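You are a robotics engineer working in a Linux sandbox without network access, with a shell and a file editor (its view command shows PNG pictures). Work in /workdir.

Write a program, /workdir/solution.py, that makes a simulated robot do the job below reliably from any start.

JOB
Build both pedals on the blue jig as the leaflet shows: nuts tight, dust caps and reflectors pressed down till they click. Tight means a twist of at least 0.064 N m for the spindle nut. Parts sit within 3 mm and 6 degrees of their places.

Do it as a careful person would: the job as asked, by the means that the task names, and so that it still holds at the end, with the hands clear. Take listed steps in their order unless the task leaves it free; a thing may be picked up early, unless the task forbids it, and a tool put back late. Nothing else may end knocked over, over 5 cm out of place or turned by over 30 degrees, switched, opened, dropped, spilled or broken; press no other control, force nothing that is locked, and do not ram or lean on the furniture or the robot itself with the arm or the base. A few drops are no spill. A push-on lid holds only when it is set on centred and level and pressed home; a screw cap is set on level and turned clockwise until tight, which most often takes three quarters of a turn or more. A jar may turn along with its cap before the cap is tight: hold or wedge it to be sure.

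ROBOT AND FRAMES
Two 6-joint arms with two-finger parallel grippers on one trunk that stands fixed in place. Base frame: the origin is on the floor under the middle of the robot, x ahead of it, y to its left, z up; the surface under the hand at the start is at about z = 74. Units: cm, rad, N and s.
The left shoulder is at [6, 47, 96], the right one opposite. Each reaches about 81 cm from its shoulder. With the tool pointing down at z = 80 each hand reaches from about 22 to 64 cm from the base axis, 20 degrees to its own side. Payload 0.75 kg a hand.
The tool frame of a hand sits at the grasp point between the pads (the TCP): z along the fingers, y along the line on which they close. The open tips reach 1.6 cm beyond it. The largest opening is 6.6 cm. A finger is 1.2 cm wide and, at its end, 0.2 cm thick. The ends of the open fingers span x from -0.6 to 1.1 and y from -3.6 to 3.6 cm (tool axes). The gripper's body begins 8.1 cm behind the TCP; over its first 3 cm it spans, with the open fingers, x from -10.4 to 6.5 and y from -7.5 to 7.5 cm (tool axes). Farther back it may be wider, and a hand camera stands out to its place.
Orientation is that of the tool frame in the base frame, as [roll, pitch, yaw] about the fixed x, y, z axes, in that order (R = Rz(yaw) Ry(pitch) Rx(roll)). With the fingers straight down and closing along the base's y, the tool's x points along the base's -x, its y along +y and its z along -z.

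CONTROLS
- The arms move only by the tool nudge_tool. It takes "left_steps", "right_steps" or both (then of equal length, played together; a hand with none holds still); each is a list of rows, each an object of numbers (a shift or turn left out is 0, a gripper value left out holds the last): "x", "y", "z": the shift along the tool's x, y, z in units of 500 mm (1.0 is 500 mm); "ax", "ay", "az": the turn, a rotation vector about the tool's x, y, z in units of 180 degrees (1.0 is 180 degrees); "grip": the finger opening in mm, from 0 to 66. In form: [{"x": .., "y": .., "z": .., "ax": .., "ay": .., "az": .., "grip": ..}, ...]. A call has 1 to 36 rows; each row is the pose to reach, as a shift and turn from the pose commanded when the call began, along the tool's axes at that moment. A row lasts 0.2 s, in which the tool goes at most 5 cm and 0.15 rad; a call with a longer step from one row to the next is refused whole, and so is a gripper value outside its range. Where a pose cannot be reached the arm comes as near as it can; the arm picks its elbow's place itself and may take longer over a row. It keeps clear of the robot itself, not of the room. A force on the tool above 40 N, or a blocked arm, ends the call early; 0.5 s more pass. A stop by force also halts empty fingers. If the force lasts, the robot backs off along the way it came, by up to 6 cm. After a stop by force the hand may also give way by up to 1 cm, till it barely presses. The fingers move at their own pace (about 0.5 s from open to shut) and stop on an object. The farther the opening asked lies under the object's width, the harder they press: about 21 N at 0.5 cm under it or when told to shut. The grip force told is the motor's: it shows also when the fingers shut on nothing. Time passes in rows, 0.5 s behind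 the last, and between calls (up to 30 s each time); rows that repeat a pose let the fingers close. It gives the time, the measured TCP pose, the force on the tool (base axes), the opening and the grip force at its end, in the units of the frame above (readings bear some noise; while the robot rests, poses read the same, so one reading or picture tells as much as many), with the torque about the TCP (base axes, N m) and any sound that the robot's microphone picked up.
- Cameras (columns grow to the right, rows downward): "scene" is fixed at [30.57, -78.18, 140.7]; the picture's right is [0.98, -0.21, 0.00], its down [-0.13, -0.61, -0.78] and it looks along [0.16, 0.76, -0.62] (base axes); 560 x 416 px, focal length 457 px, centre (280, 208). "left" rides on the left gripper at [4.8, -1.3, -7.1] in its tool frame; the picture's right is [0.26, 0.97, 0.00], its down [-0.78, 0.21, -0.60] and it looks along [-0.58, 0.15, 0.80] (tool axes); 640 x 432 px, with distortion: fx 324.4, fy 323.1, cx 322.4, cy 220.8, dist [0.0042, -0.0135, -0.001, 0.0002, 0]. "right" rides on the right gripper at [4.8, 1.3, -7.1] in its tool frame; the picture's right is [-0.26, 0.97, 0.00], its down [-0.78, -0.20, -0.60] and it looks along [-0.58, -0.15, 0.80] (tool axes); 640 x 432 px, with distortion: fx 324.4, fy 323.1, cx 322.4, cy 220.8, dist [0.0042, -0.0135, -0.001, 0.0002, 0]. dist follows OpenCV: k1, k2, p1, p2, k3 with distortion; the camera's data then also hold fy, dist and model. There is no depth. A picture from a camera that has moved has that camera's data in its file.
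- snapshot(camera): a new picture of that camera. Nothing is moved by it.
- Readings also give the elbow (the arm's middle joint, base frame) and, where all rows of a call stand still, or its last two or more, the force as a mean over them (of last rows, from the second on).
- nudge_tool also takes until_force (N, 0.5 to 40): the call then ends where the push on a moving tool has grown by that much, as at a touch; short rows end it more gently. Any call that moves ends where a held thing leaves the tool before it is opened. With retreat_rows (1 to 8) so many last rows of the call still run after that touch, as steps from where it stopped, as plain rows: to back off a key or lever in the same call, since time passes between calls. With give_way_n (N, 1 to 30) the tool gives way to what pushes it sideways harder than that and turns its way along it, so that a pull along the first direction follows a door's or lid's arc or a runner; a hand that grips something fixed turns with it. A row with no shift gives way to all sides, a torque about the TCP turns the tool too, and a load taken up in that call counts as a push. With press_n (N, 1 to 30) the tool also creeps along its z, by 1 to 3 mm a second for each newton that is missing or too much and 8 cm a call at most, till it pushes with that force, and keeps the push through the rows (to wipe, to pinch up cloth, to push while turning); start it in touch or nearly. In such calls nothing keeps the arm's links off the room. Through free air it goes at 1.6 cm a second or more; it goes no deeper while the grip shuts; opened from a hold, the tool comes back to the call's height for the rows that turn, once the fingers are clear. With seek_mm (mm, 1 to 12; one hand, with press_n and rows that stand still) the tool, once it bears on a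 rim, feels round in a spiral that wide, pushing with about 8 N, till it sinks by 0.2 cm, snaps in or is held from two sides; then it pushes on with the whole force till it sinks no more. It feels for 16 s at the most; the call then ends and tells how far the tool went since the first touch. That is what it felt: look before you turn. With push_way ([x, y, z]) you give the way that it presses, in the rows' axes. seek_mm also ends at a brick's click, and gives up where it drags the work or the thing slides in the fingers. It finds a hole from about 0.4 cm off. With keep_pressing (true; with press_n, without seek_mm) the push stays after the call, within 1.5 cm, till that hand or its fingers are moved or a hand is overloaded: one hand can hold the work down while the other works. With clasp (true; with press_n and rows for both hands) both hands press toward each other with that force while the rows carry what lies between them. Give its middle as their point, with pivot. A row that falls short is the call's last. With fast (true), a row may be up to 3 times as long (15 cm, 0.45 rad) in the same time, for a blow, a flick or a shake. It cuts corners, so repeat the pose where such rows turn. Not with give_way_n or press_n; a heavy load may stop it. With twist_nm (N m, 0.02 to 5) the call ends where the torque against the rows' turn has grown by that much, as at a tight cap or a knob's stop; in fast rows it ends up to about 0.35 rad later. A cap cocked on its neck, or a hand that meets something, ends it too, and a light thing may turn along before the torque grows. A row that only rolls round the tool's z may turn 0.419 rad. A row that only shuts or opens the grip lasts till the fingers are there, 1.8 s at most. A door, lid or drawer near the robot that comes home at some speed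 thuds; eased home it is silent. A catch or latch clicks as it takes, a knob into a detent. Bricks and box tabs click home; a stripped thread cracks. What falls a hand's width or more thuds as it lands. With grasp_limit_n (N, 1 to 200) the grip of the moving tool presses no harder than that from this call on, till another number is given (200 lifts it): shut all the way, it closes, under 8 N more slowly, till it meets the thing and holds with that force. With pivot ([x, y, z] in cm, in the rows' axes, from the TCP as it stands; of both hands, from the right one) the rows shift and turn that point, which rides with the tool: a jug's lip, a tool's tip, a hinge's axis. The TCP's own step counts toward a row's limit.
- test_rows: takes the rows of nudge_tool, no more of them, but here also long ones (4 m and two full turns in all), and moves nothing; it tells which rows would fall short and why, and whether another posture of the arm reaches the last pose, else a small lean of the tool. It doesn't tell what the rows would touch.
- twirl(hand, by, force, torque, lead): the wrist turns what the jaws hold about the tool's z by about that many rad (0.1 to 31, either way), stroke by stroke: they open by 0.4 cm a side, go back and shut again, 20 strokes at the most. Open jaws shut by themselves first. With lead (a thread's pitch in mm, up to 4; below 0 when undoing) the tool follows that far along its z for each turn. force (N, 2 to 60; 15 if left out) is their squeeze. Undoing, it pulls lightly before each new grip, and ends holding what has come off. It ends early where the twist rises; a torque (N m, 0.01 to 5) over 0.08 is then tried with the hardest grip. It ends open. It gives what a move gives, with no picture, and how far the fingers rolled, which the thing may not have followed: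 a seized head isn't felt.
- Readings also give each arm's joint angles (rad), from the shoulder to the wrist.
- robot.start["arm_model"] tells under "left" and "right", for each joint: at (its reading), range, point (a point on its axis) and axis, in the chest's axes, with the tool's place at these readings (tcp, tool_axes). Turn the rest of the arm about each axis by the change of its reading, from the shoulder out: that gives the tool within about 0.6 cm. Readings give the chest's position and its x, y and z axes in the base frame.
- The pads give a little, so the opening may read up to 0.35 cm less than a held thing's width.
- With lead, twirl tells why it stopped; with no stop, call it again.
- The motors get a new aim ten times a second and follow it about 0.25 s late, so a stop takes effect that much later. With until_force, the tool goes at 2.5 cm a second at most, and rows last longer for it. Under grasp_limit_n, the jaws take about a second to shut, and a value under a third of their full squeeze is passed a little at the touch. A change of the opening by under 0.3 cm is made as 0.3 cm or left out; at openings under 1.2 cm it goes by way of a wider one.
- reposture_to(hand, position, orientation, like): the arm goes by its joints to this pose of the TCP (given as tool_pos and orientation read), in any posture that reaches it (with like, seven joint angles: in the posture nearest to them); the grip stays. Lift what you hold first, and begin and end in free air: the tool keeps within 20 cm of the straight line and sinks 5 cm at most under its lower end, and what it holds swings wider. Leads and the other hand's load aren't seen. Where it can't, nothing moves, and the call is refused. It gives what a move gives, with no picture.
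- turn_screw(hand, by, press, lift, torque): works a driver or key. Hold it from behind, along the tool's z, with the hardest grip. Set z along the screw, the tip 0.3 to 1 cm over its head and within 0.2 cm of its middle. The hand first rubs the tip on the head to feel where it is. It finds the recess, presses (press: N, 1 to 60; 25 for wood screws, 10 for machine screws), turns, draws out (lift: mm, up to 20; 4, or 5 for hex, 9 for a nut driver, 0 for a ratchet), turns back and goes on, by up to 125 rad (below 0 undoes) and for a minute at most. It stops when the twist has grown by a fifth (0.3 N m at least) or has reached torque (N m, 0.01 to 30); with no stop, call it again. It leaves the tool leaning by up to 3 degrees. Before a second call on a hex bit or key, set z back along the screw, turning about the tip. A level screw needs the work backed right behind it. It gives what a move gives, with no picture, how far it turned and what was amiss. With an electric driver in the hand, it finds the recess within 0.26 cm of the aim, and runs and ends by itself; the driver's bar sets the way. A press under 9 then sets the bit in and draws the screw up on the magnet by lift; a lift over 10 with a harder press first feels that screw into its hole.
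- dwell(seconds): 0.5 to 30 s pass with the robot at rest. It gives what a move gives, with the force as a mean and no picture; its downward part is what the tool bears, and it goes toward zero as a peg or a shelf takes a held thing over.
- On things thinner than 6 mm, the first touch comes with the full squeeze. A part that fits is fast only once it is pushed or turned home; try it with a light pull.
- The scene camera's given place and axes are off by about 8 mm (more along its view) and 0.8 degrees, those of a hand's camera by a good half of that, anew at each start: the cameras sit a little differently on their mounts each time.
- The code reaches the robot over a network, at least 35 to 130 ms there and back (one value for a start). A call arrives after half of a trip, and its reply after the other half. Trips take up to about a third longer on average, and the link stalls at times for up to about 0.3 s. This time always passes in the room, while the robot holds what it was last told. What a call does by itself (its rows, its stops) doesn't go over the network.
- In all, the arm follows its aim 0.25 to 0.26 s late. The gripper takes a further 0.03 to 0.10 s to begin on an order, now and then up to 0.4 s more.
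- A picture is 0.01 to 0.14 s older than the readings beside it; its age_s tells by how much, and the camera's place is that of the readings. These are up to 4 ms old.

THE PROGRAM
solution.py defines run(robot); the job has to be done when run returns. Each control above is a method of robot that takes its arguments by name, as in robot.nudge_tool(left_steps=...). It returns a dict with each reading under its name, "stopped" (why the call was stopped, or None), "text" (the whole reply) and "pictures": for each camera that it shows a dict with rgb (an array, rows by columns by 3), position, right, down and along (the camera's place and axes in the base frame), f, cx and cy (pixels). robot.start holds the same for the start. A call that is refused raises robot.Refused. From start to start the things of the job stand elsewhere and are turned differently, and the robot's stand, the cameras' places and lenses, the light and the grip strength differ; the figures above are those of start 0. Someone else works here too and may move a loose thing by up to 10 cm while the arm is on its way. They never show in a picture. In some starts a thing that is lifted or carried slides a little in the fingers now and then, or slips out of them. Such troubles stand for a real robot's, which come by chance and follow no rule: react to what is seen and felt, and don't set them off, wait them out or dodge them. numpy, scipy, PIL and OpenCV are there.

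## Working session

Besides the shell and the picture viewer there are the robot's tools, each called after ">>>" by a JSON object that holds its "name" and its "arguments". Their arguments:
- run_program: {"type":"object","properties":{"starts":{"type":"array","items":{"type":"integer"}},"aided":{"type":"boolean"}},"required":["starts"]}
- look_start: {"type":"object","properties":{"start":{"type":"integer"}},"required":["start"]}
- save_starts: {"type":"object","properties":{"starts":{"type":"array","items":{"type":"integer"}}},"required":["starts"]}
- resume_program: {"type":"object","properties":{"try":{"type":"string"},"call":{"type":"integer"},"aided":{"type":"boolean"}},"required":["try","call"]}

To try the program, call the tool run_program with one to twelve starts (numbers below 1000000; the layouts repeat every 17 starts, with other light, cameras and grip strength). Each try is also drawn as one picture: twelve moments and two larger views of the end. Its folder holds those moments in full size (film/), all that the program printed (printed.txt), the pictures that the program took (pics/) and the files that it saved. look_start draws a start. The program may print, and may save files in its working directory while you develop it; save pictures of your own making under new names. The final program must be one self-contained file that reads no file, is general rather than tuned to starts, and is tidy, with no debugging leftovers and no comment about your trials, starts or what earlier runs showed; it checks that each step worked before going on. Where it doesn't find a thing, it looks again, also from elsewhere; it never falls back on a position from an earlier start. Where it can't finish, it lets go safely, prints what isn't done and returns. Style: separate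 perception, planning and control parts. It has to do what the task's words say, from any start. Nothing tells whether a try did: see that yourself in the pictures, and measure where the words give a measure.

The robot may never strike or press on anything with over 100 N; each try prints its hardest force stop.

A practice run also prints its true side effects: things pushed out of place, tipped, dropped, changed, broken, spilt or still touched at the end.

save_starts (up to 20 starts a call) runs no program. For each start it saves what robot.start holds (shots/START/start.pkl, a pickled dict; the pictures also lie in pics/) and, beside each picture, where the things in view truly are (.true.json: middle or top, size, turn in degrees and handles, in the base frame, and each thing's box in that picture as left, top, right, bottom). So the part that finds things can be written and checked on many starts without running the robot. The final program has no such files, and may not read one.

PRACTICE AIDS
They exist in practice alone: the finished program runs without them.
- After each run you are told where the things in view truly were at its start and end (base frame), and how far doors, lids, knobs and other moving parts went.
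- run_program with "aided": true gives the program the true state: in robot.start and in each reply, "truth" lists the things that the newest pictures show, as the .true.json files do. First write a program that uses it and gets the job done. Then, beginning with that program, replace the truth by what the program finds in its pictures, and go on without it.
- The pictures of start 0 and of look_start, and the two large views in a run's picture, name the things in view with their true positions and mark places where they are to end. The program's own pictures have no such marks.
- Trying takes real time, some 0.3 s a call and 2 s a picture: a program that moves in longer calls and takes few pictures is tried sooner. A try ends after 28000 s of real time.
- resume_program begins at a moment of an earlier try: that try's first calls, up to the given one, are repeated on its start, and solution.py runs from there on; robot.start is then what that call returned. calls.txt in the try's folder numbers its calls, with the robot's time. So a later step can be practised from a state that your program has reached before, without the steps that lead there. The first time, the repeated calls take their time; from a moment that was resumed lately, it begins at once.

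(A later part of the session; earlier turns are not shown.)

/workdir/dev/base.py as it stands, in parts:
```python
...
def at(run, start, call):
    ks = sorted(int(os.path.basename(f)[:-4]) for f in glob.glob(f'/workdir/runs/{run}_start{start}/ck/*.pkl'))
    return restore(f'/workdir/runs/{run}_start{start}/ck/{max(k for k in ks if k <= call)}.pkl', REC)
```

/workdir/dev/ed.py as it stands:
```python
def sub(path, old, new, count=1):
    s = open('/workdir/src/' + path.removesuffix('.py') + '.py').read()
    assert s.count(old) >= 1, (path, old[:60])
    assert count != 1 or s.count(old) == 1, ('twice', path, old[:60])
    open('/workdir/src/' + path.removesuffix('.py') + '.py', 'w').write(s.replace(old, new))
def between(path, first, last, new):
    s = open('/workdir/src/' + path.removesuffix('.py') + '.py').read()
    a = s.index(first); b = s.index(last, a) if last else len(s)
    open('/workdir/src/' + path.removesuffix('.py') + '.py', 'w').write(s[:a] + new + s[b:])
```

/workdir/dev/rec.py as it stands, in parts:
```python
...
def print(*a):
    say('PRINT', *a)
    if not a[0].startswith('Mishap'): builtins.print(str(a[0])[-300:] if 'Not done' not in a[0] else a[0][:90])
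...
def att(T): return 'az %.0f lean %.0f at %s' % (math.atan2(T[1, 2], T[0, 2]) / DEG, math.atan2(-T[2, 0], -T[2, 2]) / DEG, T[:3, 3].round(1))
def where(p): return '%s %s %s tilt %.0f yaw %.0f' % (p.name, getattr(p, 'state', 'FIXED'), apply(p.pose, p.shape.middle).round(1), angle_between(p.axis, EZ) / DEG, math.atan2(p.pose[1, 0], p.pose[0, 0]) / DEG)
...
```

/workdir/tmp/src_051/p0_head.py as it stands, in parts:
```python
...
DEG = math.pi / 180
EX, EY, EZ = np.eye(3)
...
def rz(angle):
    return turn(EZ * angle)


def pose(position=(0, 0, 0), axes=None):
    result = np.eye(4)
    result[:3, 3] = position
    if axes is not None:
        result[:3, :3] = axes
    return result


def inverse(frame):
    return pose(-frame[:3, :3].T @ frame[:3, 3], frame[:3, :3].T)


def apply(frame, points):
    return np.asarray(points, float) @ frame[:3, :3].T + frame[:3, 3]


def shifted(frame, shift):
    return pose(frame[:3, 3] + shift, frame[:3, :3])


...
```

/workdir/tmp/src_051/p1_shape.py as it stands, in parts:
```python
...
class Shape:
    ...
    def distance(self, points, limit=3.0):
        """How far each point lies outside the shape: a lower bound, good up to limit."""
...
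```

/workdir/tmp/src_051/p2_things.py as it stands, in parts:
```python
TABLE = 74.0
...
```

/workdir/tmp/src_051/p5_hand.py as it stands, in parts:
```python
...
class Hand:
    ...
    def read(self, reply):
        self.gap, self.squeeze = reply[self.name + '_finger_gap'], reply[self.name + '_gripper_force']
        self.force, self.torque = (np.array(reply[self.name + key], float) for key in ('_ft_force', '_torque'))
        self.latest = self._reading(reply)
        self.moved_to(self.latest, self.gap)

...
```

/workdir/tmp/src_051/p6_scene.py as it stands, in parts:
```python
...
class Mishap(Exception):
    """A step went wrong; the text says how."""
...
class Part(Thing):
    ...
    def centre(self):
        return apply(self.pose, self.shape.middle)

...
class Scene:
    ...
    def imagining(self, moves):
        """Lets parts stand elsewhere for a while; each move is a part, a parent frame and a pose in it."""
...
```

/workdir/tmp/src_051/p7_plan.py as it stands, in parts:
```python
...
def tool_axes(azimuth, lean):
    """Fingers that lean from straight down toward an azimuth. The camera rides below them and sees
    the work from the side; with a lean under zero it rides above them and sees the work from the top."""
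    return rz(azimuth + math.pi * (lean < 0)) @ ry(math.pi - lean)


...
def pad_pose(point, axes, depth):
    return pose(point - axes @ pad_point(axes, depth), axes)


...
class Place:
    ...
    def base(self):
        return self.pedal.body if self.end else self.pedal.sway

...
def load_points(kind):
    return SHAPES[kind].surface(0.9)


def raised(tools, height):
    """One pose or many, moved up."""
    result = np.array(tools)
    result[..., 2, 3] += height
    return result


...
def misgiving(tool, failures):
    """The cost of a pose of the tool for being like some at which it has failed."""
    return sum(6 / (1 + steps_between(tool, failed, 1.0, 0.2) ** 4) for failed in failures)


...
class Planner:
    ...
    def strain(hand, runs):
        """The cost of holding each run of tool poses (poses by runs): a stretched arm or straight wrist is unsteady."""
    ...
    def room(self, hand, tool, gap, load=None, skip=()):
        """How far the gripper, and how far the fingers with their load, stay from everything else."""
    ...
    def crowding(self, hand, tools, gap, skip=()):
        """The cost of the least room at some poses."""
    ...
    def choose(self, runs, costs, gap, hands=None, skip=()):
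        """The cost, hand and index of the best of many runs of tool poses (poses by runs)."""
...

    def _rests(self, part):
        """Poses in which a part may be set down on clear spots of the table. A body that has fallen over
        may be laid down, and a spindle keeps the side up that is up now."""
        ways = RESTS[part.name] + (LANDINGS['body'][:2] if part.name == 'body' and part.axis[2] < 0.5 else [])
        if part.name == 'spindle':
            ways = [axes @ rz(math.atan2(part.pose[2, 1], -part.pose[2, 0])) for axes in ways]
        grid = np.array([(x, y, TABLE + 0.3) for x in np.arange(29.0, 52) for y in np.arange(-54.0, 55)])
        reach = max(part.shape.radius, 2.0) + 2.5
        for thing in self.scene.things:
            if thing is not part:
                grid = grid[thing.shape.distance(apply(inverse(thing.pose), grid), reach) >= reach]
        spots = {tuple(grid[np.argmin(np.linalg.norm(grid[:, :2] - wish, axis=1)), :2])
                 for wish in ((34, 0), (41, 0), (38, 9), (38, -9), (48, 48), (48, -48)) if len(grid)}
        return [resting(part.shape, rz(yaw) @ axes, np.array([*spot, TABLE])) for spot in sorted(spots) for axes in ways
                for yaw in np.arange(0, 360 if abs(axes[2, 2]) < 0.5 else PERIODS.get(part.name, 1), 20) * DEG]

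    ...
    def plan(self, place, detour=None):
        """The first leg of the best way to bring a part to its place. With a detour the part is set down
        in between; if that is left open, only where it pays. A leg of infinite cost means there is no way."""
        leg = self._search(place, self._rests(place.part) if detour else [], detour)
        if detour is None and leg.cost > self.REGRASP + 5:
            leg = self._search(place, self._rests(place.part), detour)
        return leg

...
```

```bash
cd /workdir; cat src/p2_things.py src/p8_arm.py; cat tmp/t6.py dev/base.py dev/drop.py tmp/opt.py
```

```text
TABLE = 74.0
TRAY_HEIGHT = 1.4
JIG_TOP = 3.1
SOCKET_Y = 6.8
SOCKET_FLOOR = 1.2
PEG_HEIGHT = 0.9
SPINDLE_LENGTH = 12.6
SHOULDER_RADIUS = 0.88
HALF_FLAT = 31.5 * DEG
FRAME_TOP = 8.31
CHANNEL_X = 4.3
REFLECTOR_LENGTH = 6.2
WASHER_RADIUS = 0.8
NUT_HOME = 11.67
NUT_PITCH = 0.125
CAP_HEIGHT = 2.0
FINGER_TIP = 1.6

# Where the left tray holds its parts, from the middle of its row of rings; the right one mirrors it.
TRAY_PLACES = {'spindle': (15.2, -8.7, 0), 'seal': (0, -8.7, PEG_HEIGHT), 'inner bearing': (0, -2.9, PEG_HEIGHT),
               'outer bearing': (0, 2.9, PEG_HEIGHT), 'washer': (0, 8.7, PEG_HEIGHT), 'nut': (7.2, -8.7, PEG_HEIGHT),
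               'reflector 1': (7.2, 3.1, 0), 'reflector 2': (7.2, 8.9, 0)}


def tray_shape(side):
    solids = [box((-3.47, 19.42), (-12.34 * side, 12.56 * side), (-TRAY_HEIGHT, 0), 'wood'),
              cylinder(1.7, (0, 0.37), 'white', (15.26, 4.32 * side)),
              cylinder(0.5, (0, 2.4), 'white', (15.26, 4.32 * side), 8)]
    for name, (x, y, z) in TRAY_PLACES.items():
        y *= side
        if z:
            solids.append(cylinder(0.6, (0, z - 0.01), 'steel', (x, y), 8))
        else:
            half_x, half_y, top = (1.3, 1.4, 1.5) if name == 'spindle' else (1.1, 0.7, 1.4)
            solids.append(box((x - half_x, x + half_x), (y - half_y, y + half_y), (0, top), 'wood'))
    return Shape(solids, outlined=2)


def jig_shape():
    """The plate, the block, its sockets and screws, and last the place of its lettering."""
    solids = [box(3.59, 10.81, (0, 0.5), 'plate'), box(1.83, 9.2, (0.5, JIG_TOP), 'jig')]
    for end in (-1, 1):
        solids.append(box(0.77, (end * SOCKET_Y - 0.89, end * SOCKET_Y + 0.89), (1, JIG_TOP + 0.003), 'socket'))
        solids += [cylinder(0.44, (0.1, 0.56), 'screw', (x, end * 10.01), 12) for x in (-2.81, 2.81)]
    return Shape(solids + [box(0.8, 3.6, (1, JIG_TOP + 0.003), 'jig')], outlined=len(solids))


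def leaflet_shape():
    """The leaning card, from the middle of its foot."""
    corners = [(x + back, y, z) for x, z in ((0, 0), (15, 26)) for y in (-21.2, 21.2) for back in (0, 0.4)]
    return Shape([(np.array(corners, float), 'white')])


def body_shape():
    """The pedal body, with its barrel along z and its channels at the ends of x.
    The barrel is a little short, so that the bearing in its bore shows."""
    solids = [cylinder(1.28, (0, 1.55), 'green'), cylinder((1.28, 0.91), (1.55, 2.6), 'green'),
              cylinder(0.91, (2.6, 6.4), 'green'), cylinder((0.91, 1.03), (6.4, 7.25), 'green'),
              cylinder(1.03, (7.25, 8.7), 'green'), cylinder(0.87, (8.3, 8.703), 'bore')]
    for end in (-1, 1):
        for x, y, z in (((1.03, 4), 0.99, (7.48, FRAME_TOP)), ((1.03, 4), 0.99, (0.69, 1.47)),
                        ((0.9, 3.5), 0.28, (4.11, 4.87)), ((3.45, 4), 0.99, (1.47, 7.48)),
                        ((4, 4.75), 0.75, (1.45, 2)), ((4, 4.75), (0.75, 0.99), (1.45, FRAME_TOP)),
                        ((4, 4.75), (-0.75, -0.99), (1.45, FRAME_TOP)), ((4.6, 4.75), (0.56, 0.75), (2, FRAME_TOP)),
                        ((4.6, 4.75), (-0.56, -0.75), (2, FRAME_TOP))):
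            solids.append(box(end * np.array(x), y, z, 'green'))
    return Shape(solids)


def finger_shape(side):
    """One finger in the tool's axes, with the gap shut; its wedge gives edges and its root only hides."""
    wedge = [(x, y, FINGER_TIP) for x in (-0.17, 0.82) for y in (0, 0.18)]
    wedge += [(-1.79, 0.44, -3), (-1.79, 2.18, -3), (1.32, 0.44, -3), (1.74, 2.18, -3)]
    root = [(-1.6, 0.42, -2.4), (1.6, 0.42, -2.4), (-1.6, 2.0, -2.4), (1.7, 2.1, -2.4), (2.6, 0.5, -3.2),
            (2.7, 2.9, -3.2), (0, 3.4, -4), (2.7, 0.8, -8), (2.7, 3.6, -8), (-3.4, 0.8, -8), (-3.4, 3.6, -8)]
    return Shape([(np.array(points) * [1, side, 1], 'finger') for points in (wedge, root)], outlined=1)


def spindle_shape():
    """The spindle, foot down. Its shoulder is round, with a flat toward each end of x."""
    arcs = [(*rz(angle)[:2, 0] * end * SHOULDER_RADIUS, z)
            for angle in np.linspace(HALF_FLAT, math.pi - HALF_FLAT, 9) for end in (1, -1) for z in (1.2, 2.05)]
    return Shape([cylinder(0.69, (0, 1.2), 'shiny'), (np.array(arcs), 'nut'), cylinder(1.05, (2.05, 2.35), 'shiny'),
                  cylinder(0.59, (2.35, 3.3), 'shiny'), cylinder((0.59, 0.36), (3.3, 10), 'shiny'),
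                  cylinder(0.36, (10, 11.4), 'shiny'), cylinder(0.36, (11.4, SPINDLE_LENGTH), 'steel')])


SHAPES = {
    'spindle': spindle_shape(),
    'seal': ring_shape(0.3, 0.6, (1.08, 'black')),
    'inner bearing': ring_shape(0.5, 0.6, (1.07, 'steel'), (0.93, 'blue'), (0.73, 'steel')),
    'outer bearing': ring_shape(0.5, 0.39, (0.81, 'steel'), (0.67, 'red'), (0.52, 'steel')),
    'washer': ring_shape(0.2, 0.4, (WASHER_RADIUS, 'brass')),
    'nut': ring_shape(0.6, 0.43, (0.74, 'nut'), sides=6),
    'cap': Shape([cylinder(1.29, (0, 1.62), 'black'), cylinder((1.29, 1.09), (1.62, CAP_HEIGHT), 'black'),
                  cylinder(1.03, (-0.003, 1.8), 'hollow')], outlined=2, bore='blind'),
    'reflector': Shape([box(0.21, 0.64, (0, 5.6), 'orange'), box(0.22, 0.66, (5.6, REFLECTOR_LENGTH), 'black')]),
    'body': body_shape()}

# The least turn about z, in degrees, after which a part looks the same; the others are round.
PERIODS = {'spindle': 180, 'nut': 60, 'reflector': 180, 'body': 180}

# How a part rests steadily on a level top, and how else it may land there.
UPRIGHT, INVERTED, LYING, LYING_TURNED = np.eye(3), ry(math.pi), ry(90 * DEG), ry(90 * DEG) @ rz(90 * DEG)
RESTS = {kind: [UPRIGHT] for kind in SHAPES} | {'spindle': [ry(93.7 * DEG), UPRIGHT], 'reflector': [LYING],
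                                                'cap': [UPRIGHT, INVERTED, LYING]}
LANDINGS = {kind: [LYING] for kind in SHAPES} | {'spindle': [], 'reflector': [LYING_TURNED, UPRIGHT], 'cap': [],
                                                 'body': [ry(1 * DEG) @ LYING_TURNED, LYING, INVERTED]}


def resting(shape, axes, spot):
    """The pose in which a shape with some axes has its middle over a spot and touches the spot's level."""
    middle = axes @ shape.middle
    return pose(spot - [middle[0], middle[1], (shape.points @ axes[2]).min()], axes)


def flipped(shape, place):
    """The pose of a shape that is turned end for end about its middle."""
    axes = place[:3, :3]
    pivot = EZ if abs(axes[2, 2]) < 0.1 else axes[:, np.argmax(np.abs(axes[2, :2]))]
    return pose(apply(place, shape.middle), turn(math.pi * pivot) @ axes) @ pose(-shape.middle)

# ======================================================================================
# Control: moving one soft arm
# ======================================================================================

class Arm:
    """Moves a hand. Every joint trails its command by its sag and friction, so the command leads it by that much."""

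    STIFFNESS = np.array([60.0, 260.0, 285.0, 77.0, 120.0, 10.0])

    def __init__(self, robot, hand):
        self.robot, self.hand, self.kinematics = robot, hand, hand.kinematics
        self.command = hand.read_pose
        self.heading = np.zeros(6)
        self.learned = {-1: np.zeros(6), 1: np.zeros(6)}
        self.reply, self.clicks = {}, 0

    def _band(self, q, heading):
        """The lead at which each joint starts to move in its heading; for a heading of 0, its sag."""
        _, points, lines = self.kinematics.forward(q)
        centres = np.array([points[2] / 2, (points[2] + points[3]) / 2, points[3] + 8 * self.kinematics.sign * lines[5]])
        shoulder = np.sum(np.cross(centres, -EZ) @ lines[1]) * 0.088
        elbow = np.sum(np.cross(centres[1:] - points[2], -EZ) @ lines[2]) * 0.088
        sag = np.array([0, -2.4 - 2.25 * shoulder, -1.6 * elbow, 0, -3.5, 0]) / 1000
        friction = np.array([3, 6.5 + abs(shoulder), 6, 0.5, 0.7, 1]) / 1000
        ahead, back = (1 + heading) / 2, (1 - heading) / 2
        return sag + heading * friction + ahead * self.learned[1] + back * self.learned[-1]

    def _send(self, commands, grip, options):
        """Plays joint commands as rows; tells whether the call ran to its end."""
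        poses = [self.command]
        for q in commands:
            last, target = poses[-1], shifted(self.kinematics.forward(q)[0], self.hand.shoulder)
            count = max(1, math.ceil(steps_between(last, target, 4.8, 0.145)))
            poses += [blend(last, target, (k + 1) / count) for k in range(count)]
        for first in range(1, len(poses), 36):
            rows = []
            for target in poses[first:first + 36]:
                local = inverse(self.command) @ target
                values = np.concatenate([local[:3, 3] / 50, turn_vector(local[:3, :3]) / math.pi])
                rows.append(dict(zip(('x', 'y', 'z', 'ax', 'ay', 'az'), map(float, values))))
                if grip is not None:
                    rows[-1]['grip'] = float(np.clip(10 * grip, 0, 66))
            self._take(self.robot.nudge_tool(**{self.hand.name + '_steps': rows}, **options), target)
            if self.reply['stopped'] or any('out of reach' in key for key in self.reply):
                self._take_up_command()
                return False
        return True

    def _take(self, reply, command):
        self.reply, self.command = reply, command
        self.clicks += any(word in str(reply.get('heard')) for word in ('snap', 'click'))
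        self.hand.read(reply)

    def _take_up_command(self):
        """After a call that ended early the command is unknown, so it is set anew where the arm stands."""
        self.heading, self.command = np.zeros(6), self.hand.latest
        q = self.hand.joints + self._band(self.hand.joints, self.heading)
        target = shifted(self.kinematics.forward(q)[0], self.hand.shoulder)
        with contextlib.suppress(self.robot.Refused):
            self._take(self.robot.reposture_to(
                hand=self.hand.name, position=target[:3, 3].tolist(), like=np.insert(q, 2, 0.0).tolist(),
                orientation=Rotation.from_matrix(target[:3, :3]).as_euler('xyz').tolist()), target)

    def follow(self, path, grip=None, rest=1, free=True, **options):
        """Takes the joints through a path of readings; in free air it learns from where they end."""
        start = previous = self.hand.joints
        commands = []
        for q in path:
            self.heading = np.where(np.abs(q - previous) > 2e-4, np.sign(q - previous), self.heading)
            commands.append(q + self._band(q, self.heading))
            previous = q
        done = self._send(commands + commands[-1:] * rest, grip, options)
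        if done and free:
            miss = np.clip(previous - self.hand.joints, -0.01, 0.01) * ((self.hand.joints - start) * self.heading > 0.01)
            for way in (-1, 1):
                self.learned[way] += np.where(self.heading == way, miss * [0.1, 0.3, 0.1, 0.03, 0.05, 0.03], 0)
        return done

    @property
    def commanded(self):
        return self.kinematics.solve(shifted(self.command, -self.hand.shoulder))

    def move(self, target, step=2.5, **options):
        return self.follow(straight(self.hand, self.hand.tool.pose, target, step), **options)

    def grip(self, opening, rows=1, **options):
        """Opens or shuts the fingers while the arm keeps its command."""
        return self._send([self.commanded] * rows, opening, options)

    def wait(self):
        self._take(self.robot.dwell(seconds=0.5), self.command)

    def edge(self, point, across, down=0.0):
        """One small step of a point of the tool, on top of the command. Waist and wrist take it across,
        since they have little friction; the whole arm takes it down."""
        q, command = self.hand.joints, self.commanded
        jacobian, shares = self.kinematics.jacobian(q, point), np.array([1, 0, 0.15, 0.4, 1, 0])
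        columns = jacobian[:2] * shares
        step = columns.T @ np.linalg.solve(columns @ columns.T + np.eye(2), across) * shares
        if down:
            sink = np.linalg.solve(jacobian.T @ jacobian + 0.002 * np.eye(6), -down * jacobian[2])
            self.heading = np.sign(sink)
            slack = (self._band(q, self.heading) - (command - q))[1] * self.heading[1]
            step += sink + np.eye(6)[1] * max(slack - 0.004, 0) * self.heading[1]
        return self._send([command + step], None, {})

    def push(self, tool, point, way, forces):
        """With the tool about at a pose, pushes a point of it one way with each of some forces in turn."""
        q = self.hand.joints_for(tool)
        torques = way @ self.kinematics.jacobian(q, point)[:3] / 100
        self.heading = np.sign(torques)
        return self._send([q + self._band(q, self.heading) + torques * force / self.STIFFNESS for force in forces], None, {})


exec(open('/workdir/dev/base.py').read())
for start, call in ((169, 1468), (177, 1553), (177, 1802)):
    job = at('051', start, call); sc, pl = job.scene, job.planner
    place = [p for p in job.places if not p.done and p.part.parent is None][-1 if call > 1700 else 0]; part = place.part; part.state = 'free'
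    print(start, where(part), 'axis', part.axis, 'jig', sc.jig.position, 'leaflet', sc.leaflet.position, [round(p.yaw / DEG) for p in sc.pedals.values()])
    rows = []
    for hand in sc.hands:
        for g, hold in enumerate(GRASPS['reflector']):
            for s in (0, 180):
                T = part.pose @ pose(axes=rz(s * DEG)); tool = pl.grasp_pose(T, hold)
                tilt, slope = math.acos(-tool[2, 2]) / DEG, abs(tool[2, 1])
                if tilt < 74 and slope < 0.45:
                    st = pl.strain(hand, [[tool], [raised(tool, LIFT)]])[0]
                    rows.append((hand.name, round(st, 1), round(tilt), att(tool)[:18], np.round(pl.room(hand, tool, hold.opening, skip=[part]), 1), np.round(pl._access(hand, tool, LIFT, hold, True, part)[0], 1)) if np.isfinite(st) else None)
    print(len(rows), 'usable;', sum(r is not None for r in rows), 'reachable')
    for r in sorted(filter(None, rows), key=lambda r: r[1] + min(r[-1], 500))[:8]: print('   ', *r)
    print('   plan', pl.plan(place).cost)
import sys, os, pickle, glob, time
os.makedirs('/workdir/tmp/base', exist_ok=True); os.chdir('/workdir/tmp/base')
exec(compile(''.join(open(f).read() for f in sorted(glob.glob('/workdir/src/p*.py'))) + open('/workdir/dev/rec.py').read(), 'all.py', 'exec'))
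from builtins import print
class _R:
    class Refused(Exception): pass
    start = None
REC = Recorder(_R())
def at(run, start, call):
    ks = sorted(int(os.path.basename(f)[:-4]) for f in glob.glob(f'/workdir/runs/{run}_start{start}/ck/*.pkl'))
    return restore(f'/workdir/runs/{run}_start{start}/ck/{max(k for k in ks if k <= call)}.pkl', REC)
def prepare(job):
    """practice of the recovery: some parts are let go once on their way"""
    seed = int(abs(job.robot.start['left_tool_pos'][0] * 1e4 + job.robot.start['pictures']['left']['f'] * 1e3)); rng = np.random.default_rng(seed + SALT); side = 1 if seed % 2 else -1
    dropped = set()
    def some(r, j): j.places = [p for p in j.places if (BOTH or p.pedal.side == side) and Job.STEPS.index(p.kind) <= Job.STEPS.index(LAST)]
    hook(Job, 'explore', after=some)
    Job.tighten = lambda j, place: None
    Job.straighten = lambda j, pedal: None
    inner = Worker.insert
    def insert(w, place, goal):
        if place.part not in dropped and place.end != -1 and place.kind in KINDS:
            dropped.add(place.part); part = place.part
            path = w.planner.route(w.hand, place.pose(place.fit.entry + 1.6, place.yaw_of(goal)) @ inverse(part.local), w.hand.gap, part)
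            k = int(rng.integers(min(4, len(path) // 2), max(2, len(path) - 1)))
            w.arm.follow(path[:k]); w.arm.follow(path[k:k + 2], grip=part.grasp.width + 1); w.arm.grip(part.grasp.width + 2)
            say('DROP', where(part), k, len(path)); w.load_gap = 99; w._check(False)
        inner(w, place, goal)
    Worker.insert = insert
    def stop(*a):
        if REC.clock > LIMIT: raise Halt
    hook(Job, 'build', before=stop); hook(Job, 'find', before=stop)
SALT, BOTH, LAST, KINDS, LIMIT = 0, True, 'spindle', ('spindle',), 700
```

```bash
cd /workdir; cat src/p0_head.py | head -n 40; sed -n 1,118p src/p1_shape.py | grep -n "def \|class " ; sed -n '/def distance/,/^$/p' src/p1_shape.py; cat dev/stop_on.py; cat dev/rec.py
```

```text
"""Builds two platform pedals on the blue jig, in the order of the leaflet.

Perception fits solid models of the things to the edges in the pictures and keeps their poses,
with the errors of arms and cameras, in one Kalman filter. Planning picks grasps that the arms
reach without touching anything else. Control brings the soft arms to those poses.
Lengths are in cm, angles in rad, forces in N.
"""
import collections
import contextlib
import functools
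import itertools
import math

import cv2
import numpy as np
from scipy.spatial import ConvexHull
from scipy.spatial.distance import cdist
from scipy.spatial.transform import Rotation

# ======================================================================================
# Geometry
# ======================================================================================

DEG = math.pi / 180
EX, EY, EZ = np.eye(3)


def turn(vector):
    """The rotation matrix of a rotation vector."""
    return cv2.Rodrigues(np.asarray(vector, float))[0]


def turn_vector(matrix):
    return Rotation.from_matrix(matrix).as_rotvec()


def rx(angle):
    return turn(EX * angle)


16:def colour_features(rgb):
25:def box(x, y, z, colour):
31:def cylinder(radius, z, colour, at=(0, 0), sides=24):
39:class Shape:
43:    def __init__(self, solids, outlined=None, bore=None):
69:    def visible_edges(self, eye):
74:    def cast(self, eye, rays):
95:    def distance(self, points, limit=3.0):
105:    def surface(self, spacing):
113:def ring_shape(height, bore, *bands, sides=24):
    def distance(self, points, limit=3.0):
        """How far each point lies outside the shape: a lower bound, good up to limit."""
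        result = np.full(len(points), limit)
        near = np.linalg.norm(points[:, None] - self.centres, axis=2) < self.radii + limit
        for k in np.flatnonzero(near.any(0)):
            which, planes = near[:, k], self.planes[k]
            outside = (points[which] @ planes[:, :3].T + planes[:, 3]).max(1)
            result[which] = np.minimum(result[which], outside)
        return result

def prepare(job):
    seen = []
    inner = Mishap.__init__
    def m(s, *a):
        inner(s, *a); seen.append(a)
    Mishap.__init__ = m
    def stop(*a):
        if len(seen) >= globals().get('MAX_MISHAPS', 8) or REC.clock > globals().get('MAX_CLOCK', 3300): raise Halt
    hook(Job, 'build', before=stop)


# ---- development only ----
import pickle, time, sys, types, os, traceback
np.set_printoptions(suppress=True, precision=2, linewidth=200)
LOG = open('log.txt', 'a', buffering=1)
import builtins
def say(*a): builtins.print('#%d' % REC.count, *a, file=LOG)
def print(*a):
    say('PRINT', *a)
    if not a[0].startswith('Mishap'): builtins.print(str(a[0])[-300:] if 'Not done' not in a[0] else a[0][:90])
class Recorder:
    def __init__(s, robot, first=0): s.r, s.start, s.Refused, s.count, s.clock, s.calls = robot, robot.start, robot.Refused, first, 0, open('calls.pkl', 'wb')
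    def __getattr__(s, name):
        if name.startswith('__'): raise AttributeError(name)
        def call(**kw):
            out = getattr(s.r, name)(**kw); s.count += 1; s.clock = out.get('clock', s.clock); s.last = out
            slim = dict(out, pictures={k: {a: b for a, b in p.items() if a != 'rgb'} for k, p in out.get('pictures', {}).items()}); slim.pop('text', None)
            pickle.dump((s.count, name, kw, slim), s.calls); s.calls.flush()
            if out.get('stopped'): say('STOP', out['stopped'])
            for k in out:
                if 'hear' in k or 'reach' in k: say(k, out[k])
            return out
        return call
class _P(pickle.Pickler):
    def persistent_id(s, o):
        if isinstance(o, Recorder): return 'robot'
        if isinstance(o, type) and globals().get(o.__name__) is o and o.__name__ not in ('ConvexHull', 'Rotation'): return 'class ' + o.__name__
        for k, v in SHAPES.items():
            if o is v: return 'shape ' + k
def checkpoint(job):
    os.makedirs('ck', exist_ok=True)
    with open('ck/%d.pkl' % REC.count, 'wb') as f: _P(f).dump(job)
def restore(path, robot):
    class U(pickle.Unpickler):
        def persistent_load(s, k): return robot if k == 'robot' else globals()[k[6:]] if k.startswith('class') else SHAPES[k[6:]]
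    job = U(open(path, 'rb')).load()
    for p in job.places: p.fit = FITS[p.kind]
    for h, w in job.workers.items(): w.partner = job.workers[job.scene.other(h)]
    return job
def draw(view):
    os.makedirs('v', exist_ok=True); zero = view.belief.zero()
    cv2.imwrite('v/%d.jpg' % view.number, view.rgb[..., ::-1], [cv2.IMWRITE_JPEG_QUALITY, 96])
    pts = [view._motion(o, zero)[0] for o in view.outlines([t for t in view.things if t.name != 'tray' or 1], zero, 4.0)]
    np.save('v/%d.npy' % view.number, np.vstack(pts).astype(np.float32) if pts else np.zeros((0, 2)))
def safely(f, *a, **k):
    try: f(*a, **k)
    except (Halt, Mishap): raise
    except Exception as e: say('HOOK ERROR', repr(e)[:150])
def hook(cls, name, before=None, after=None):
    inner = cls.__dict__[name]; static = isinstance(inner, staticmethod); inner = getattr(cls, name)
    def f(*a, **k):
        if before: safely(before, *a, **k)
        r = inner(*a, **k)
        if after: safely(after, r, *a, **k)
        return r
    setattr(cls, name, staticmethod(f) if static else f)
def att(T): return 'az %.0f lean %.0f at %s' % (math.atan2(T[1, 2], T[0, 2]) / DEG, math.atan2(-T[2, 0], -T[2, 2]) / DEG, T[:3, 3].round(1))
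def where(p): return '%s %s %s tilt %.0f yaw %.0f' % (p.name, getattr(p, 'state', 'FIXED'), apply(p.pose, p.shape.middle).round(1), angle_between(p.axis, EZ) / DEG, math.atan2(p.pose[1, 0], p.pose[0, 0]) / DEG)
def watched(r, w, part):
    cam = w.hand.camera.pose; across = part.holder.tool.pose[:3, 1]; ray = unit(part.position - cam[:3, 3])
    body = np.vstack(w.planner._points(part.holder, part.holder.tool.pose, .4, None)[0]) - cam[:3, 3]
    clear = np.linalg.norm(np.cross(body, ray), axis=1)[body @ ray < np.linalg.norm(part.position - cam[:3, 3])]
    say('WATCH', w.hand.name, 'parked' if w.parked else '', 'off %.0f' % (math.acos(abs(unit(ray * [1, 1, 0]) @ across)) / DEG), 'elev %.0f' % (math.asin(-ray[2]) / DEG), 'apart %.1f' % w.planner.apart(w.hand, w.hand.tool.pose), 'clear %.1f' % clear.min(initial=99), att(w.hand.tool.pose))
def instrument():
    hook(Worker, 'watch', after=watched)
    def numbered(r, scene, hand): r.number = REC.count; r.notes = []
    hook(Scene, 'view', after=numbered)
    hook(View, 'fit', after=lambda r, v, things, *a: hasattr(v, 'notes') and v.count and v.notes.append('%s %.2f/%d' % (things[0].name[:5], r, v.count)))
    hook(View, 'track', after=lambda r, v, t, *a: say('  track %s %.2f/%d' % (t.name, r, v.count), (t.local[:3, 3], turn_vector(t.local[:3, :3]) / DEG) if t.parent and t.state == 'held' else where(t)) or (getattr(t, 'state', 0) != 'held' and draw(v)))
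    hook(Worker, 'look', after=lambda v, w, *a, **k: (say('  look', w.hand.name, *v.notes), draw(v)))
    hook(Scene, 'spot', after=lambda r, s, p, views, *a: (say('spot', r, where(p), [(v.number, v.notes[-1]) for v in views[-3:] if v.notes]), [draw(v.recall(s.things)) for v in views]))
    hook(Scene, 'find_flats', before=lambda p, views: say('flats', [int(2 * np.argmin(v.recall().shading_errors(p, np.arange(-90, 90, 2) * DEG)) - 90) for v in views]))
    hook(HandView, 'washer_offset', after=lambda r, *a: say('washer', r[:2]))
    hook(Scene, 'confirms', after=lambda r, v, p: say('confirms', r, p.name, v.notes[-1:], 'presence %.2f' % v.presence(p)))
    hook(Planner, 'pressing', after=lambda r, *a: say('  pressing %.1f' % r[0], r[1].name, att(pose(axes=r[2]))))
    hook(Hunt, 'leads', after=lambda r, h, *a: say('leads', [apply(T, h.shape.middle).round(1) for T in r]))
    hook(Job, 'leg', after=lambda l, s, place, detour=None: l.hand is None or say('plan %.1f' % l.cost, l.hand.name, 'final' if l.final else 'REST', 'pt', l.grasp.point, 'skew %.0f way %s' % (np.linalg.norm(l.grasp.skew) / DEG, l.grasp.ways[0]), att(place.part.pose @ l.grasp.tool), '->', att(l.target @ l.grasp.tool)))
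    hook(Worker, '_feel', after=lambda r, w, place, *a: say(' feel', r[0][:2] * 10, 'h %.2f up %.2f' % r[1:], 'F', w.hand.force))
    hook(Worker, '_sink', after=lambda r, w, place, *a: say(' sunk to %.2f' % w._offset(place)[1], 'F', w.hand.force))
    hook(Worker, 'settle', after=lambda r, w, T, pt, *a, **k: say('  settled', (apply(w.hand.tool.pose, pt) - apply(T, pt)) * 10, 'F', w.hand.force))
    hook(Arm, 'grip', after=lambda r, a, o, *x, **k: say('  grip', o, 'gap', a.hand.gap, 'N', a.hand.squeeze, 'Fz', a.hand.force[2], 'tz', a.hand.torque[2]))
    hook(Arm, 'push', after=lambda r, a, T, pt, way, fs: say(' push', max(fs), r, (apply(a.hand.tool.pose, pt) - apply(T, pt)) * 10, 'F', a.hand.force, 'gap', a.hand.gap))
    hook(Worker, '_twist', after=lambda r, w, idle: say('  twist %.3f' % r, 'gap', w.hand.gap, 'Fz', w.hand.force[2], 'z %.2f' % w.hand.latest[2, 3]))
    hook(Worker, '_stroke', after=lambda r, w, t, step, idle: say(' stroke', 'tight' if r else 'free' if w.hand.gap > 1.05 else 'lost', 'from %.0f' % (step / DEG), 'n', len(idle)))
    hook(Job, 'bring_forward', before=lambda j, place: say('== FORWARD', place))
    for n in ('inspect', 'pick', 'insert', 'set_down', 'press', 'sweep', 'screw', 'centre_washer'): hook(Worker, n, before=lambda w, *a, n=n: say(n.upper(), w.hand.name))
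    hook(Worker, 'sweep', after=lambda r, w, body, by, *a: say('swept by %.0f' % (by / DEG), where(body)))
    hook(Job, 'find', before=lambda j, p, *a: say('FIND', where(p)))
    hook(Job, 'build', before=lambda j, place: (say('== BUILD', place, 't=%.0f cpu=%.0f' % (REC.clock, time.process_time())), checkpoint(j)))
    hook(Job, 'explore', after=lambda r, j: (say('jig', j.scene.jig.position, 'leaflet', j.scene.leaflet.position), checkpoint(j)))
    def mishap(s, *a): Exception.__init__(s, *a); say('MISHAP', *a)
    Mishap.__init__ = mishap
class Halt(Exception): pass
def jump(job, call):
    """the checkpoint is older than the moment resumed: take up the arms as they are"""
    REC.count = call
    for w in job.workers.values():
        w.hand.read(REC.start); w.arm._take_up_command(); w.parked = False
def run(robot):
    global REC
    REC = Recorder(robot); instrument(); path = globals().get('RESUME')
    if path: REC.count = int(os.path.basename(path)[:-4])
    job = restore(path, REC) if path else Job(REC)
    if 'prepare' in globals(): prepare(job)
    try: job.work()
    except Halt: pass
    except Exception: say(traceback.format_exc()); print(traceback.format_exc()[-600:])
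    say('END t=%.0f cpu=%.0f' % (REC.clock, time.process_time())); checkpoint(job); job.finish()
```

```bash
cd /workdir/dev; cp -r ../src ../tmp/src_052pre; python - <<'EOF'
from ed import *
sub('p7_plan', '''    def _rests(self, part):
''', '''    def dragging(self, part):
        """A hand, the tool's pose with shut fingertips on a loose part, and a shift that takes the part into the open."""
        def clearance(points, limit):
            return min(thing.shape.distance(apply(inverse(thing.pose), points), limit).min()
                       for thing in self.scene.things if thing is not part)

        def cramp(shift):
            low, high = clearance(points + shift + EZ, 3.0), clearance([top + shift + 9 * EZ], 12.0)
            return (3 - low) ** 2 + 0.1 * (12 - high) ** 2 + 0.15 * abs(top[0] + shift[0] - 40) + 0.1 * np.linalg.norm(shift)

        points = apply(part.pose, load_points(part.name))
        top = np.array([*part.centre[:2], points[np.linalg.norm((points - part.centre)[:, :2], axis=1) < 1.4, 2].max()])
        attitudes = [(azimuth * DEG, lean * DEG) for azimuth in range(-110, 111, 10) for lean in (-44, -30, -12, 12, 30, 44, 58, 68)]
        tools = np.array([pad_pose(top, tool_axes(*attitude), 0.02) for attitude in attitudes])
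        least = min(clearance(points + 0.3 * EZ, 3.0), 0.25) - 0.1
        for shift in sorted((far * rz(angle * DEG)[:, 0] for far in (4, 8, 12) for angle in range(0, 360, 15)), key=cramp):
            if all(clearance(points + share * shift + 0.3 * EZ, 3.0) > least for share in np.linspace(0.1, 1, 10)):
                run = [tools + pose(share * shift) - pose() for share in (0, 0.5, 1)]
                with contextlib.suppress(Mishap):
                    _, hand, k = self.choose([*run, raised(run[0], 3), raised(run[2], 3)],
                                             [misgiving(tool, part.failures) for tool in tools], 0, skip=[part])
                    return hand, tools[k], shift
        raise Mishap(f'the {part.name} lies out of reach')

    def _rests(self, part):
''')
EOF
cd ..; sed -n '/^def pose/,/^$/p;/^def shifted/,/^$/p;/^def apply/,/^$/p' src/p0_head.py
cat > tmp/t7.py <<'EOF'
exec(open('/workdir/dev/base.py').read())
for start, call in ((169, 1468), (177, 1553), (177, 1802)):
    job = at('051', start, call); sc, pl = job.scene, job.planner
    place = [p for p in job.places if not p.done and p.part.parent is None][-1 if call > 1700 else 0]; part = place.part; part.state = 'free'
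    print(start, where(part), 'axis', part.axis, 'jig', sc.jig.position, 'leaflet', sc.leaflet.position, [round(p.yaw / DEG) for p in sc.pedals.values()])
    for k in range(3):
        t = time.time()
        try: hand, tool, shift = pl.dragging(part)
        except Mishap as m: print('  ', m, time.time() - t); break
        print('  ', hand.name, att(tool), shift, '%.1f s' % (time.time() - t), pl.room(hand, tool, 0, skip=[part]))
        part.local = shifted(part.local, shift); t = time.time(); c = pl.plan(place).cost
        print('   plan', c, '%.1f s' % (time.time() - t))
        if c < np.inf: break
EOF
OMP_NUM_THREADS=1 python tmp/t7.py
```

```text
def pose(position=(0, 0, 0), axes=None):
    result = np.eye(4)
    result[:3, 3] = position
    if axes is not None:
        result[:3, :3] = axes
    return result

def apply(frame, points):
    return np.asarray(points, float) @ frame[:3, :3].T + frame[:3, 3]

def shifted(frame, shift):
    return pose(frame[:3, 3] + shift, frame[:3, :3])

169 reflector free [66.3  6.6 74.1] tilt 92 yaw 123 axis [ 0.65 -0.76 -0.03] jig [54.3   1.15 74.01] leaflet [71.53 -2.85 74.01] [45, 48]
   the reflector lies out of reach 2.374699831008911
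177 reflector free [52.5 13.4 74.3] tilt 88 yaw 89 axis [-0.99  0.12  0.03] jig [54.42  0.58 74.01] leaflet [74.93 -9.53 74.01] [-108, 59]
   left az 10 lean 44 at [52.  13.4 76.1] [-12.   0.   0.] 0.5 s (np.float64(2.426729992969797), np.float64(0.3468468474792381))
   plan 21.4037979274026 0.4 s
177 reflector free [62.4 -6.4 74.2] tilt 91 yaw -108 axis [ 0.55  0.84 -0.01] jig [54.4   0.54 74.02] leaflet [74.91 -9.57 74.01] [-108, 128]
   the reflector lies out of reach 1.7416236400604248
```

```bash
cd /workdir; cat > tmp/t8.py <<'EOF'
exec(open('/workdir/dev/base.py').read())
for start, call in ((169, 1468), (177, 1802)):
    job = at('051', start, call); sc, pl = job.scene, job.planner
    place = [p for p in job.places if not p.done and p.part.parent is None][-1 if call > 1700 else 0]; part = place.part; part.state = 'free'
    print(start, where(part), 'axis', part.axis)
    for share in (0, 0.8, -0.8):
      top = part.centre + 0.2 * EZ + share * 3 * part.axis
      rows = []
      for hand in sc.hands:
        for az in range(-110, 111, 5):
            for lean in (-60, -52, -44, -30, -12, 12, 30, 37, 44, 51, 58, 68):
              for roll in (0, 45, -45, 90, -90):
                tool = pad_pose(top, tool_axes(az * DEG, lean * DEG) @ rz(roll * DEG), 0.02)
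                st = pl.strain(hand, [[tool], [raised(tool, 3)]])[0]
                if np.isfinite(st):
                    r = pl.room(hand, tool, 0, skip=[part]); rows.append((round(min(r[0], 2) + min(r[1], 0), 2), hand.name, az, lean, roll, round(st, 1), np.round(r, 1)))
      print(' share', share, len(rows))
      for r in sorted(rows, key=lambda r: -r[0] + r[5] / 30)[:6]: print('    ', *r)
EOF
OMP_NUM_THREADS=1 python tmp/t8.py
```

```text
169 reflector free [66.3  6.6 74.1] tilt 92 yaw 123 axis [ 0.65 -0.76 -0.03]
 share 0 250
     0.06 left -45 51 -90 1.7 [0.1 0.5]
     0.07 left -45 -44 90 3.4 [0.1 0.4]
     0.07 left -45 44 -90 3.4 [0.1 0.4]
     0.08 left -55 51 -90 4.3 [0.1 0.6]
     -0.03 left -50 51 -90 1.9 [-0.   0.6]
     -0.06 left -45 -52 90 1.8 [-0.1  0.4]
 share 0.8 0
 share -0.8 464
     0.65 left -60 -44 -90 1.7 [0.6 0.6]
     0.65 left -60 44 90 1.7 [0.6 0.6]
     0.65 left -65 -44 -90 3.1 [0.6 0.7]
     0.65 left -65 44 90 3.1 [0.6 0.7]
     0.58 left -65 -44 45 2.7 [0.6 0.6]
     0.2 left -60 -44 45 1.3 [0.2 0.1]
177 reflector free [62.4 -6.4 74.2] tilt 91 yaw -108 axis [ 0.55  0.84 -0.01]
 share 0 570
     -0.07 right 65 -44 90 1.3 [-0. -0.]
     -0.07 right 65 44 -90 1.3 [-0. -0.]
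     -0.16 right 65 -44 -90 1.3 [-0.2  0.3]
     -0.16 right 65 44 90 1.3 [-0.2  0.3]
     -0.19 right 70 -44 90 2.0 [-0.1 -0.1]
     -0.19 right 70 44 -90 2.0 [-0.1 -0.1]
 share 0.8 328
     -0.25 right 35 37 90 4.7 [-0.1 -0.2]
     -0.35 right 55 -44 -90 2.8 [-0.2 -0.1]
     -0.35 right 55 44 90 2.8 [-0.2 -0.1]
     -0.41 right 55 -44 -45 2.1 [-0.3 -0.2]
     -0.4 right 60 51 45 3.1 [-0.4  0. ]
     -0.46 right 35 -44 -90 1.5 [-0.2 -0.2]
 share -0.8 806
     0.92 right 80 44 -45 1.4 [0.9 0.1]
     0.92 right 85 44 -45 5.3 [0.9 0. ]
     0.76 right 75 44 -45 0.9 [0.8 0.1]
     0.65 right 70 44 -45 0.7 [0.6 0.1]
     0.67 right 80 44 0 2.4 [0.7 0.4]
     0.61 right 75 44 0 1.1 [0.6 0.2]
```

```bash
cd /workdir; cat > tmp/t9.py <<'EOF'
exec(open('/workdir/dev/base.py').read())
for start, call in ((169, 1468), (177, 1553), (177, 1802)):
    job = at('051', start, call); sc, pl = job.scene, job.planner
    place = [p for p in job.places if not p.done and p.part.parent is None][-1 if call > 1700 else 0]; part = place.part; part.state = 'free'
    print(start, where(part), 'axis', part.axis); t = time.time()
    for pedal in sc.pedals.values():
        cs = []
        for by in np.arange(-90, 90, 15) * DEG:
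            with sc.imagining([(pedal.body, pedal.sway, pedal.body.local @ pose(axes=rz(by)))]): cs.append(pl.plan(place).cost)
        print('   ', pedal.side, np.round(cs), '%.0f s' % (time.time() - t))
EOF
OMP_NUM_THREADS=1 python tmp/t9.py
```

```text
169 reflector free [66.3  6.6 74.1] tilt 92 yaw 123 axis [ 0.65 -0.76 -0.03]
    1 [inf inf inf inf inf inf inf inf inf inf inf inf] 3 s
    -1 [inf inf inf inf inf inf inf inf inf inf inf inf] 5 s
177 reflector free [52.5 13.4 74.3] tilt 88 yaw 89 axis [-0.99  0.12  0.03]
    1 [inf inf inf inf inf inf inf inf inf inf inf inf] 13 s
    -1 [inf inf inf inf inf inf inf inf inf inf inf inf] 30 s
177 reflector free [62.4 -6.4 74.2] tilt 91 yaw -108 axis [ 0.55  0.84 -0.01]
    1 [inf inf inf inf inf inf inf inf inf inf inf inf] 7 s
    -1 [inf inf inf inf inf inf inf inf inf inf inf inf] 13 s
```

```bash
cd /workdir/dev; python - <<'EOF'
from ed import *
between('p7_plan', '    def dragging(self, part):', '    def _rests(self, part):', '''    def touches(self, part):
        """The costs, hands and poses with which shut fingertips get onto a loose part, the best first."""
        points, found = apply(part.pose, load_points(part.name)), []
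        for share, hand in itertools.product((0, 0.75, -0.75), self.scene.hands):
            spot = part.centre + share * part.shape.radius * part.axis
            spot[2] = points[np.linalg.norm((points - spot)[:, :2], axis=1) < 1.4, 2].max(initial=TABLE)
            tools = np.array([pad_pose(spot, tool_axes(azimuth * DEG, lean * DEG) @ rz(roll * DEG), 0.02)
                              for azimuth in range(-110, 111, 10) for lean in (-44, 20, 44, 60) for roll in (0, 45, -45, 90, -90)])
            costs = self.strain(hand, [tools, raised(tools, 3)]) + np.abs(tools[:, 2, 1]) + abs(share)
            found += [(cost + misgiving(tool, part.failures) + self.crowding(hand, [tool, raised(tool, 3)], 0, [part]), hand, tool)
                      for cost, tool in zip(costs, tools) if cost < 15]
        return sorted((touch for touch in found if touch[0] < np.inf), key=lambda touch: touch[0])

    def dragging(self, part):
        """The cost, hand, pose of the tool and shift for dragging a loose part into the open."""
        def clearance(points, limit):
            return min(thing.shape.distance(apply(inverse(thing.pose), points), limit).min()
                       for thing in self.scene.things if thing is not part)

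        def cramp(shift):
            end = part.centre + shift
            low, high = clearance(points + shift + EZ, 3.0), clearance([end + 9 * EZ], 12.0)
            return (3 - low) ** 2 + 0.1 * (12 - high) ** 2 + 0.15 * abs(end[0] - 40) + 0.1 * np.linalg.norm(shift)

        points, touches, shares = apply(part.pose, load_points(part.name)), self.touches(part)[:12], np.linspace(0.1, 1, 10)
        least = min(clearance(points + 0.3 * EZ, 3.0), 0.25) - 0.1
        for shift in sorted((far * rz(angle * DEG)[:, 0] for far in (4, 8, 12) for angle in range(0, 360, 15)), key=cramp):
            if all(clearance(points + share * shift + 0.3 * EZ, 3.0) > least for share in shares):
                for cost, hand, tool in touches:
                    run = [shifted(tool, share * shift) for share in shares[1::2]] + [shifted(tool, shift + 3 * EZ)]
                    if all(map(hand.reaches, run)) and (room := self.crowding(hand, run, 0, [part])) < np.inf:
                        return cost + room + cramp(shift), hand, tool, shift
        raise Mishap(f'the {part.name} lies out of reach')

''')
EOF
cd ..; cat dev/ed.py; grep -n "def _rests" -B4 src/p7_plan.py; sed -i 's/try: hand, tool, shift = /try: cost, hand, tool, shift = /; s/hand.name, att(tool)/round(cost, 1), hand.name, att(tool)/' tmp/t7.py;  OMP_NUM_THREADS=1 python tmp/t7.py
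```

```text
def sub(path, old, new, count=1):
    s = open('/workdir/src/' + path.removesuffix('.py') + '.py').read()
    assert s.count(old) >= 1, (path, old[:60])
    assert count != 1 or s.count(old) == 1, ('twice', path, old[:60])
    open('/workdir/src/' + path.removesuffix('.py') + '.py', 'w').write(s.replace(old, new))
def between(path, first, last, new):
    s = open('/workdir/src/' + path.removesuffix('.py') + '.py').read()
    a = s.index(first); b = s.index(last, a) if last else len(s)
    open('/workdir/src/' + path.removesuffix('.py') + '.py', 'w').write(s[:a] + new + s[b:])
398-                    if all(map(hand.reaches, run)) and (room := self.crowding(hand, run, 0, [part])) < np.inf:
399-                        return cost + room + cramp(shift), hand, tool, shift
400-        raise Mishap(f'the {part.name} lies out of reach')
401-
402:    def _rests(self, part):
169 reflector free [66.3  6.6 74.1] tilt 92 yaw 123 axis [ 0.65 -0.76 -0.03] jig [54.3   1.15 74.01] leaflet [71.53 -2.85 74.01] [45, 48]
   22.1 left az -60 lean 0 at [63.9  9.2 75.5] [0. 4. 0.] 1.2 s (np.float64(0.6440282789508507), np.float64(0.6191072219990161))
   plan inf 0.4 s
   10.5 left az -70 lean 44 at [64.5 12.9 76.1] [-1.04  3.86  0.  ] 1.5 s (np.float64(1.3360633411042058), np.float64(0.8608372964514217))
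   plan 100.81215758784325 1.5 s
177 reflector free [52.5 13.4 74.3] tilt 88 yaw 89 axis [-0.99  0.12  0.03] jig [54.42  0.58 74.01] leaflet [74.93 -9.53 74.01] [-108, 59]
   5.1 left az 10 lean 44 at [52.  13.4 76.1] [-12.   0.   0.] 4.6 s (np.float64(2.426729992969797), np.float64(0.3468468474792381))
   plan 21.4037979274026 0.3 s
177 reflector free [62.4 -6.4 74.2] tilt 91 yaw -108 axis [ 0.55  0.84 -0.01] jig [54.4   0.54 74.02] leaflet [74.91 -9.57 74.01] [-108, 128]
   the reflector lies out of reach 2.93648624420166
```

```bash
cd /workdir; cat > tmp/t8.py <<'EOF'
exec(open('/workdir/dev/base.py').read())
for start, call in ((177, 1802),):
    job = at('051', start, call); sc, pl = job.scene, job.planner
    place = [p for p in job.places if not p.done and p.part.parent is None][-1 if call > 1700 else 0]; part = place.part; part.state = 'free'
    print(start, where(part), 'axis', part.axis)
    print([apply(t.pose, t.shape.solids[0][t.shape.solids[0][:, 2] == 0])[:, :2] for t in sc.trays.values()])
    print([where(t) for t in sc.things if t.parent is None and t not in sc.fixed])
    for c, h, T in pl.touches(part)[:12]:
        print(round(c, 1), h.name, T[:3, 3], T[:3, 2], pl.room(h, T, 0, skip=[part]), [np.round(pl.room(h, shifted(T, s), 0, skip=[part]), 1) for s in (-4 * EY, 4 * EX, 3 * EX - 3 * EY)])
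    for pedal in sc.pedals.values():
        cs = []; t = time.time()
        for by in np.arange(-90, 90, 30) * DEG:
            with sc.imagining([(pedal.body, pedal.sway, pedal.body.local @ pose(axes=rz(by)))]):
                try: r = pl.dragging(part); cs.append((round(r[0]), r[3][:2].round()))
                except Mishap: cs.append(None)
        print('   ', pedal.side, cs, '%.0f s' % (time.time() - t))
EOF
OMP_NUM_THREADS=1 python tmp/t8.py
```

```text
177 reflector free [62.4 -6.4 74.2] tilt 91 yaw -108 axis [ 0.55  0.84 -0.01]
[array([[45.49, 15.19],
       [48.68, 39.89],
       [68.19, 12.26],
       [71.38, 36.96]]), array([[ 47.48, -10.63],
       [ 46.69, -35.52],
       [ 70.35, -11.35],
       [ 69.57, -36.24]])]
['reflector free [52.5 13.4 74.2] tilt 88 yaw -86', 'reflector free [62.4 -6.4 74.2] tilt 91 yaw -108']
6.1 right [60.44 -8.98 75.93] [ 0.12  0.68 -0.72] (np.float64(0.9462065857057524), np.float64(0.09654100677580857)) [array([ 0.9, -0.6]), array([ 0.6, -0. ]), array([ 0.9, -0.6])]
6.7 right [61.   -8.89 76.09] [ 0.12  0.68 -0.72] (np.float64(0.6606348531090234), np.float64(0.4183097879905944)) [array([ 1. , -0.7]), array([0.5, 0. ]), array([ 1. , -0.7])]
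7.2 right [60.34 -8.86 75.93] [ 0.24  0.65 -0.72] (np.float64(0.6676533822783073), np.float64(0.09643933480637656)) [array([ 0.9, -0.6]), array([0.3, 0.1]), array([ 0.9, -0.6])]
9.5 right [60.91 -8.86 76.09] [ 0.24  0.65 -0.72] (np.float64(0.4952556758131357), np.float64(-0.024392588196278098)) [array([ 1. , -0.7]), array([-0.1, -0.3]), array([ 1. , -0.7])]
    1 [None, None, None, None, None, None] 22 s
    -1 [(22, array([3., 3.])), (21, array([4., 1.])), None, None, None, (20, array([4., 1.]))] 17 s
```

```bash
cd /workdir; python - <<'EOF'
import glob, re
for f in sorted(glob.glob('runs/04[3-9]_start*/log.txt') + glob.glob('runs/05*_start*/log.txt')):
    L = open(f).read().split('\n'); kind = ''
    for i, l in enumerate(L):
        if '== BUILD' in l or '== FORWARD' in l: kind = ' '.join(l.split()[4:8])
        if ' PICK ' in l:
            pl = next((x for x in L[i::-1] if ' plan ' in x), '')
            c = float(pl.split()[2])
            if c > 38:
                nxt = next((x for x in L[i + 1:] if re.search('MISHAP (?!neither)|INSERT|SET_DOWN', x)), '')
                print(f.split('/')[1], kind[:28], c, pl.split()[4], '=>', nxt[:70])
EOF
```

```text
045_start118 left pedal's spindle t=158 39.6 REST => #100 SET_DOWN left
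046_start115 left pedal's spindle t=99 41.4 REST => #91 SET_DOWN left
046_start119 left pedal's spindle t=217 56.6 REST => #106 MISHAP the fingers missed the spindle
050_start162 left pedal's reflector t=247 76.8 REST => #1595 MISHAP the fingers missed the reflector
050_start162 left pedal's reflector t=250 59.3 REST => #1613 SET_DOWN left
050_start165 left pedal's reflector t=229 49.9 REST => #1467 SET_DOWN right
```

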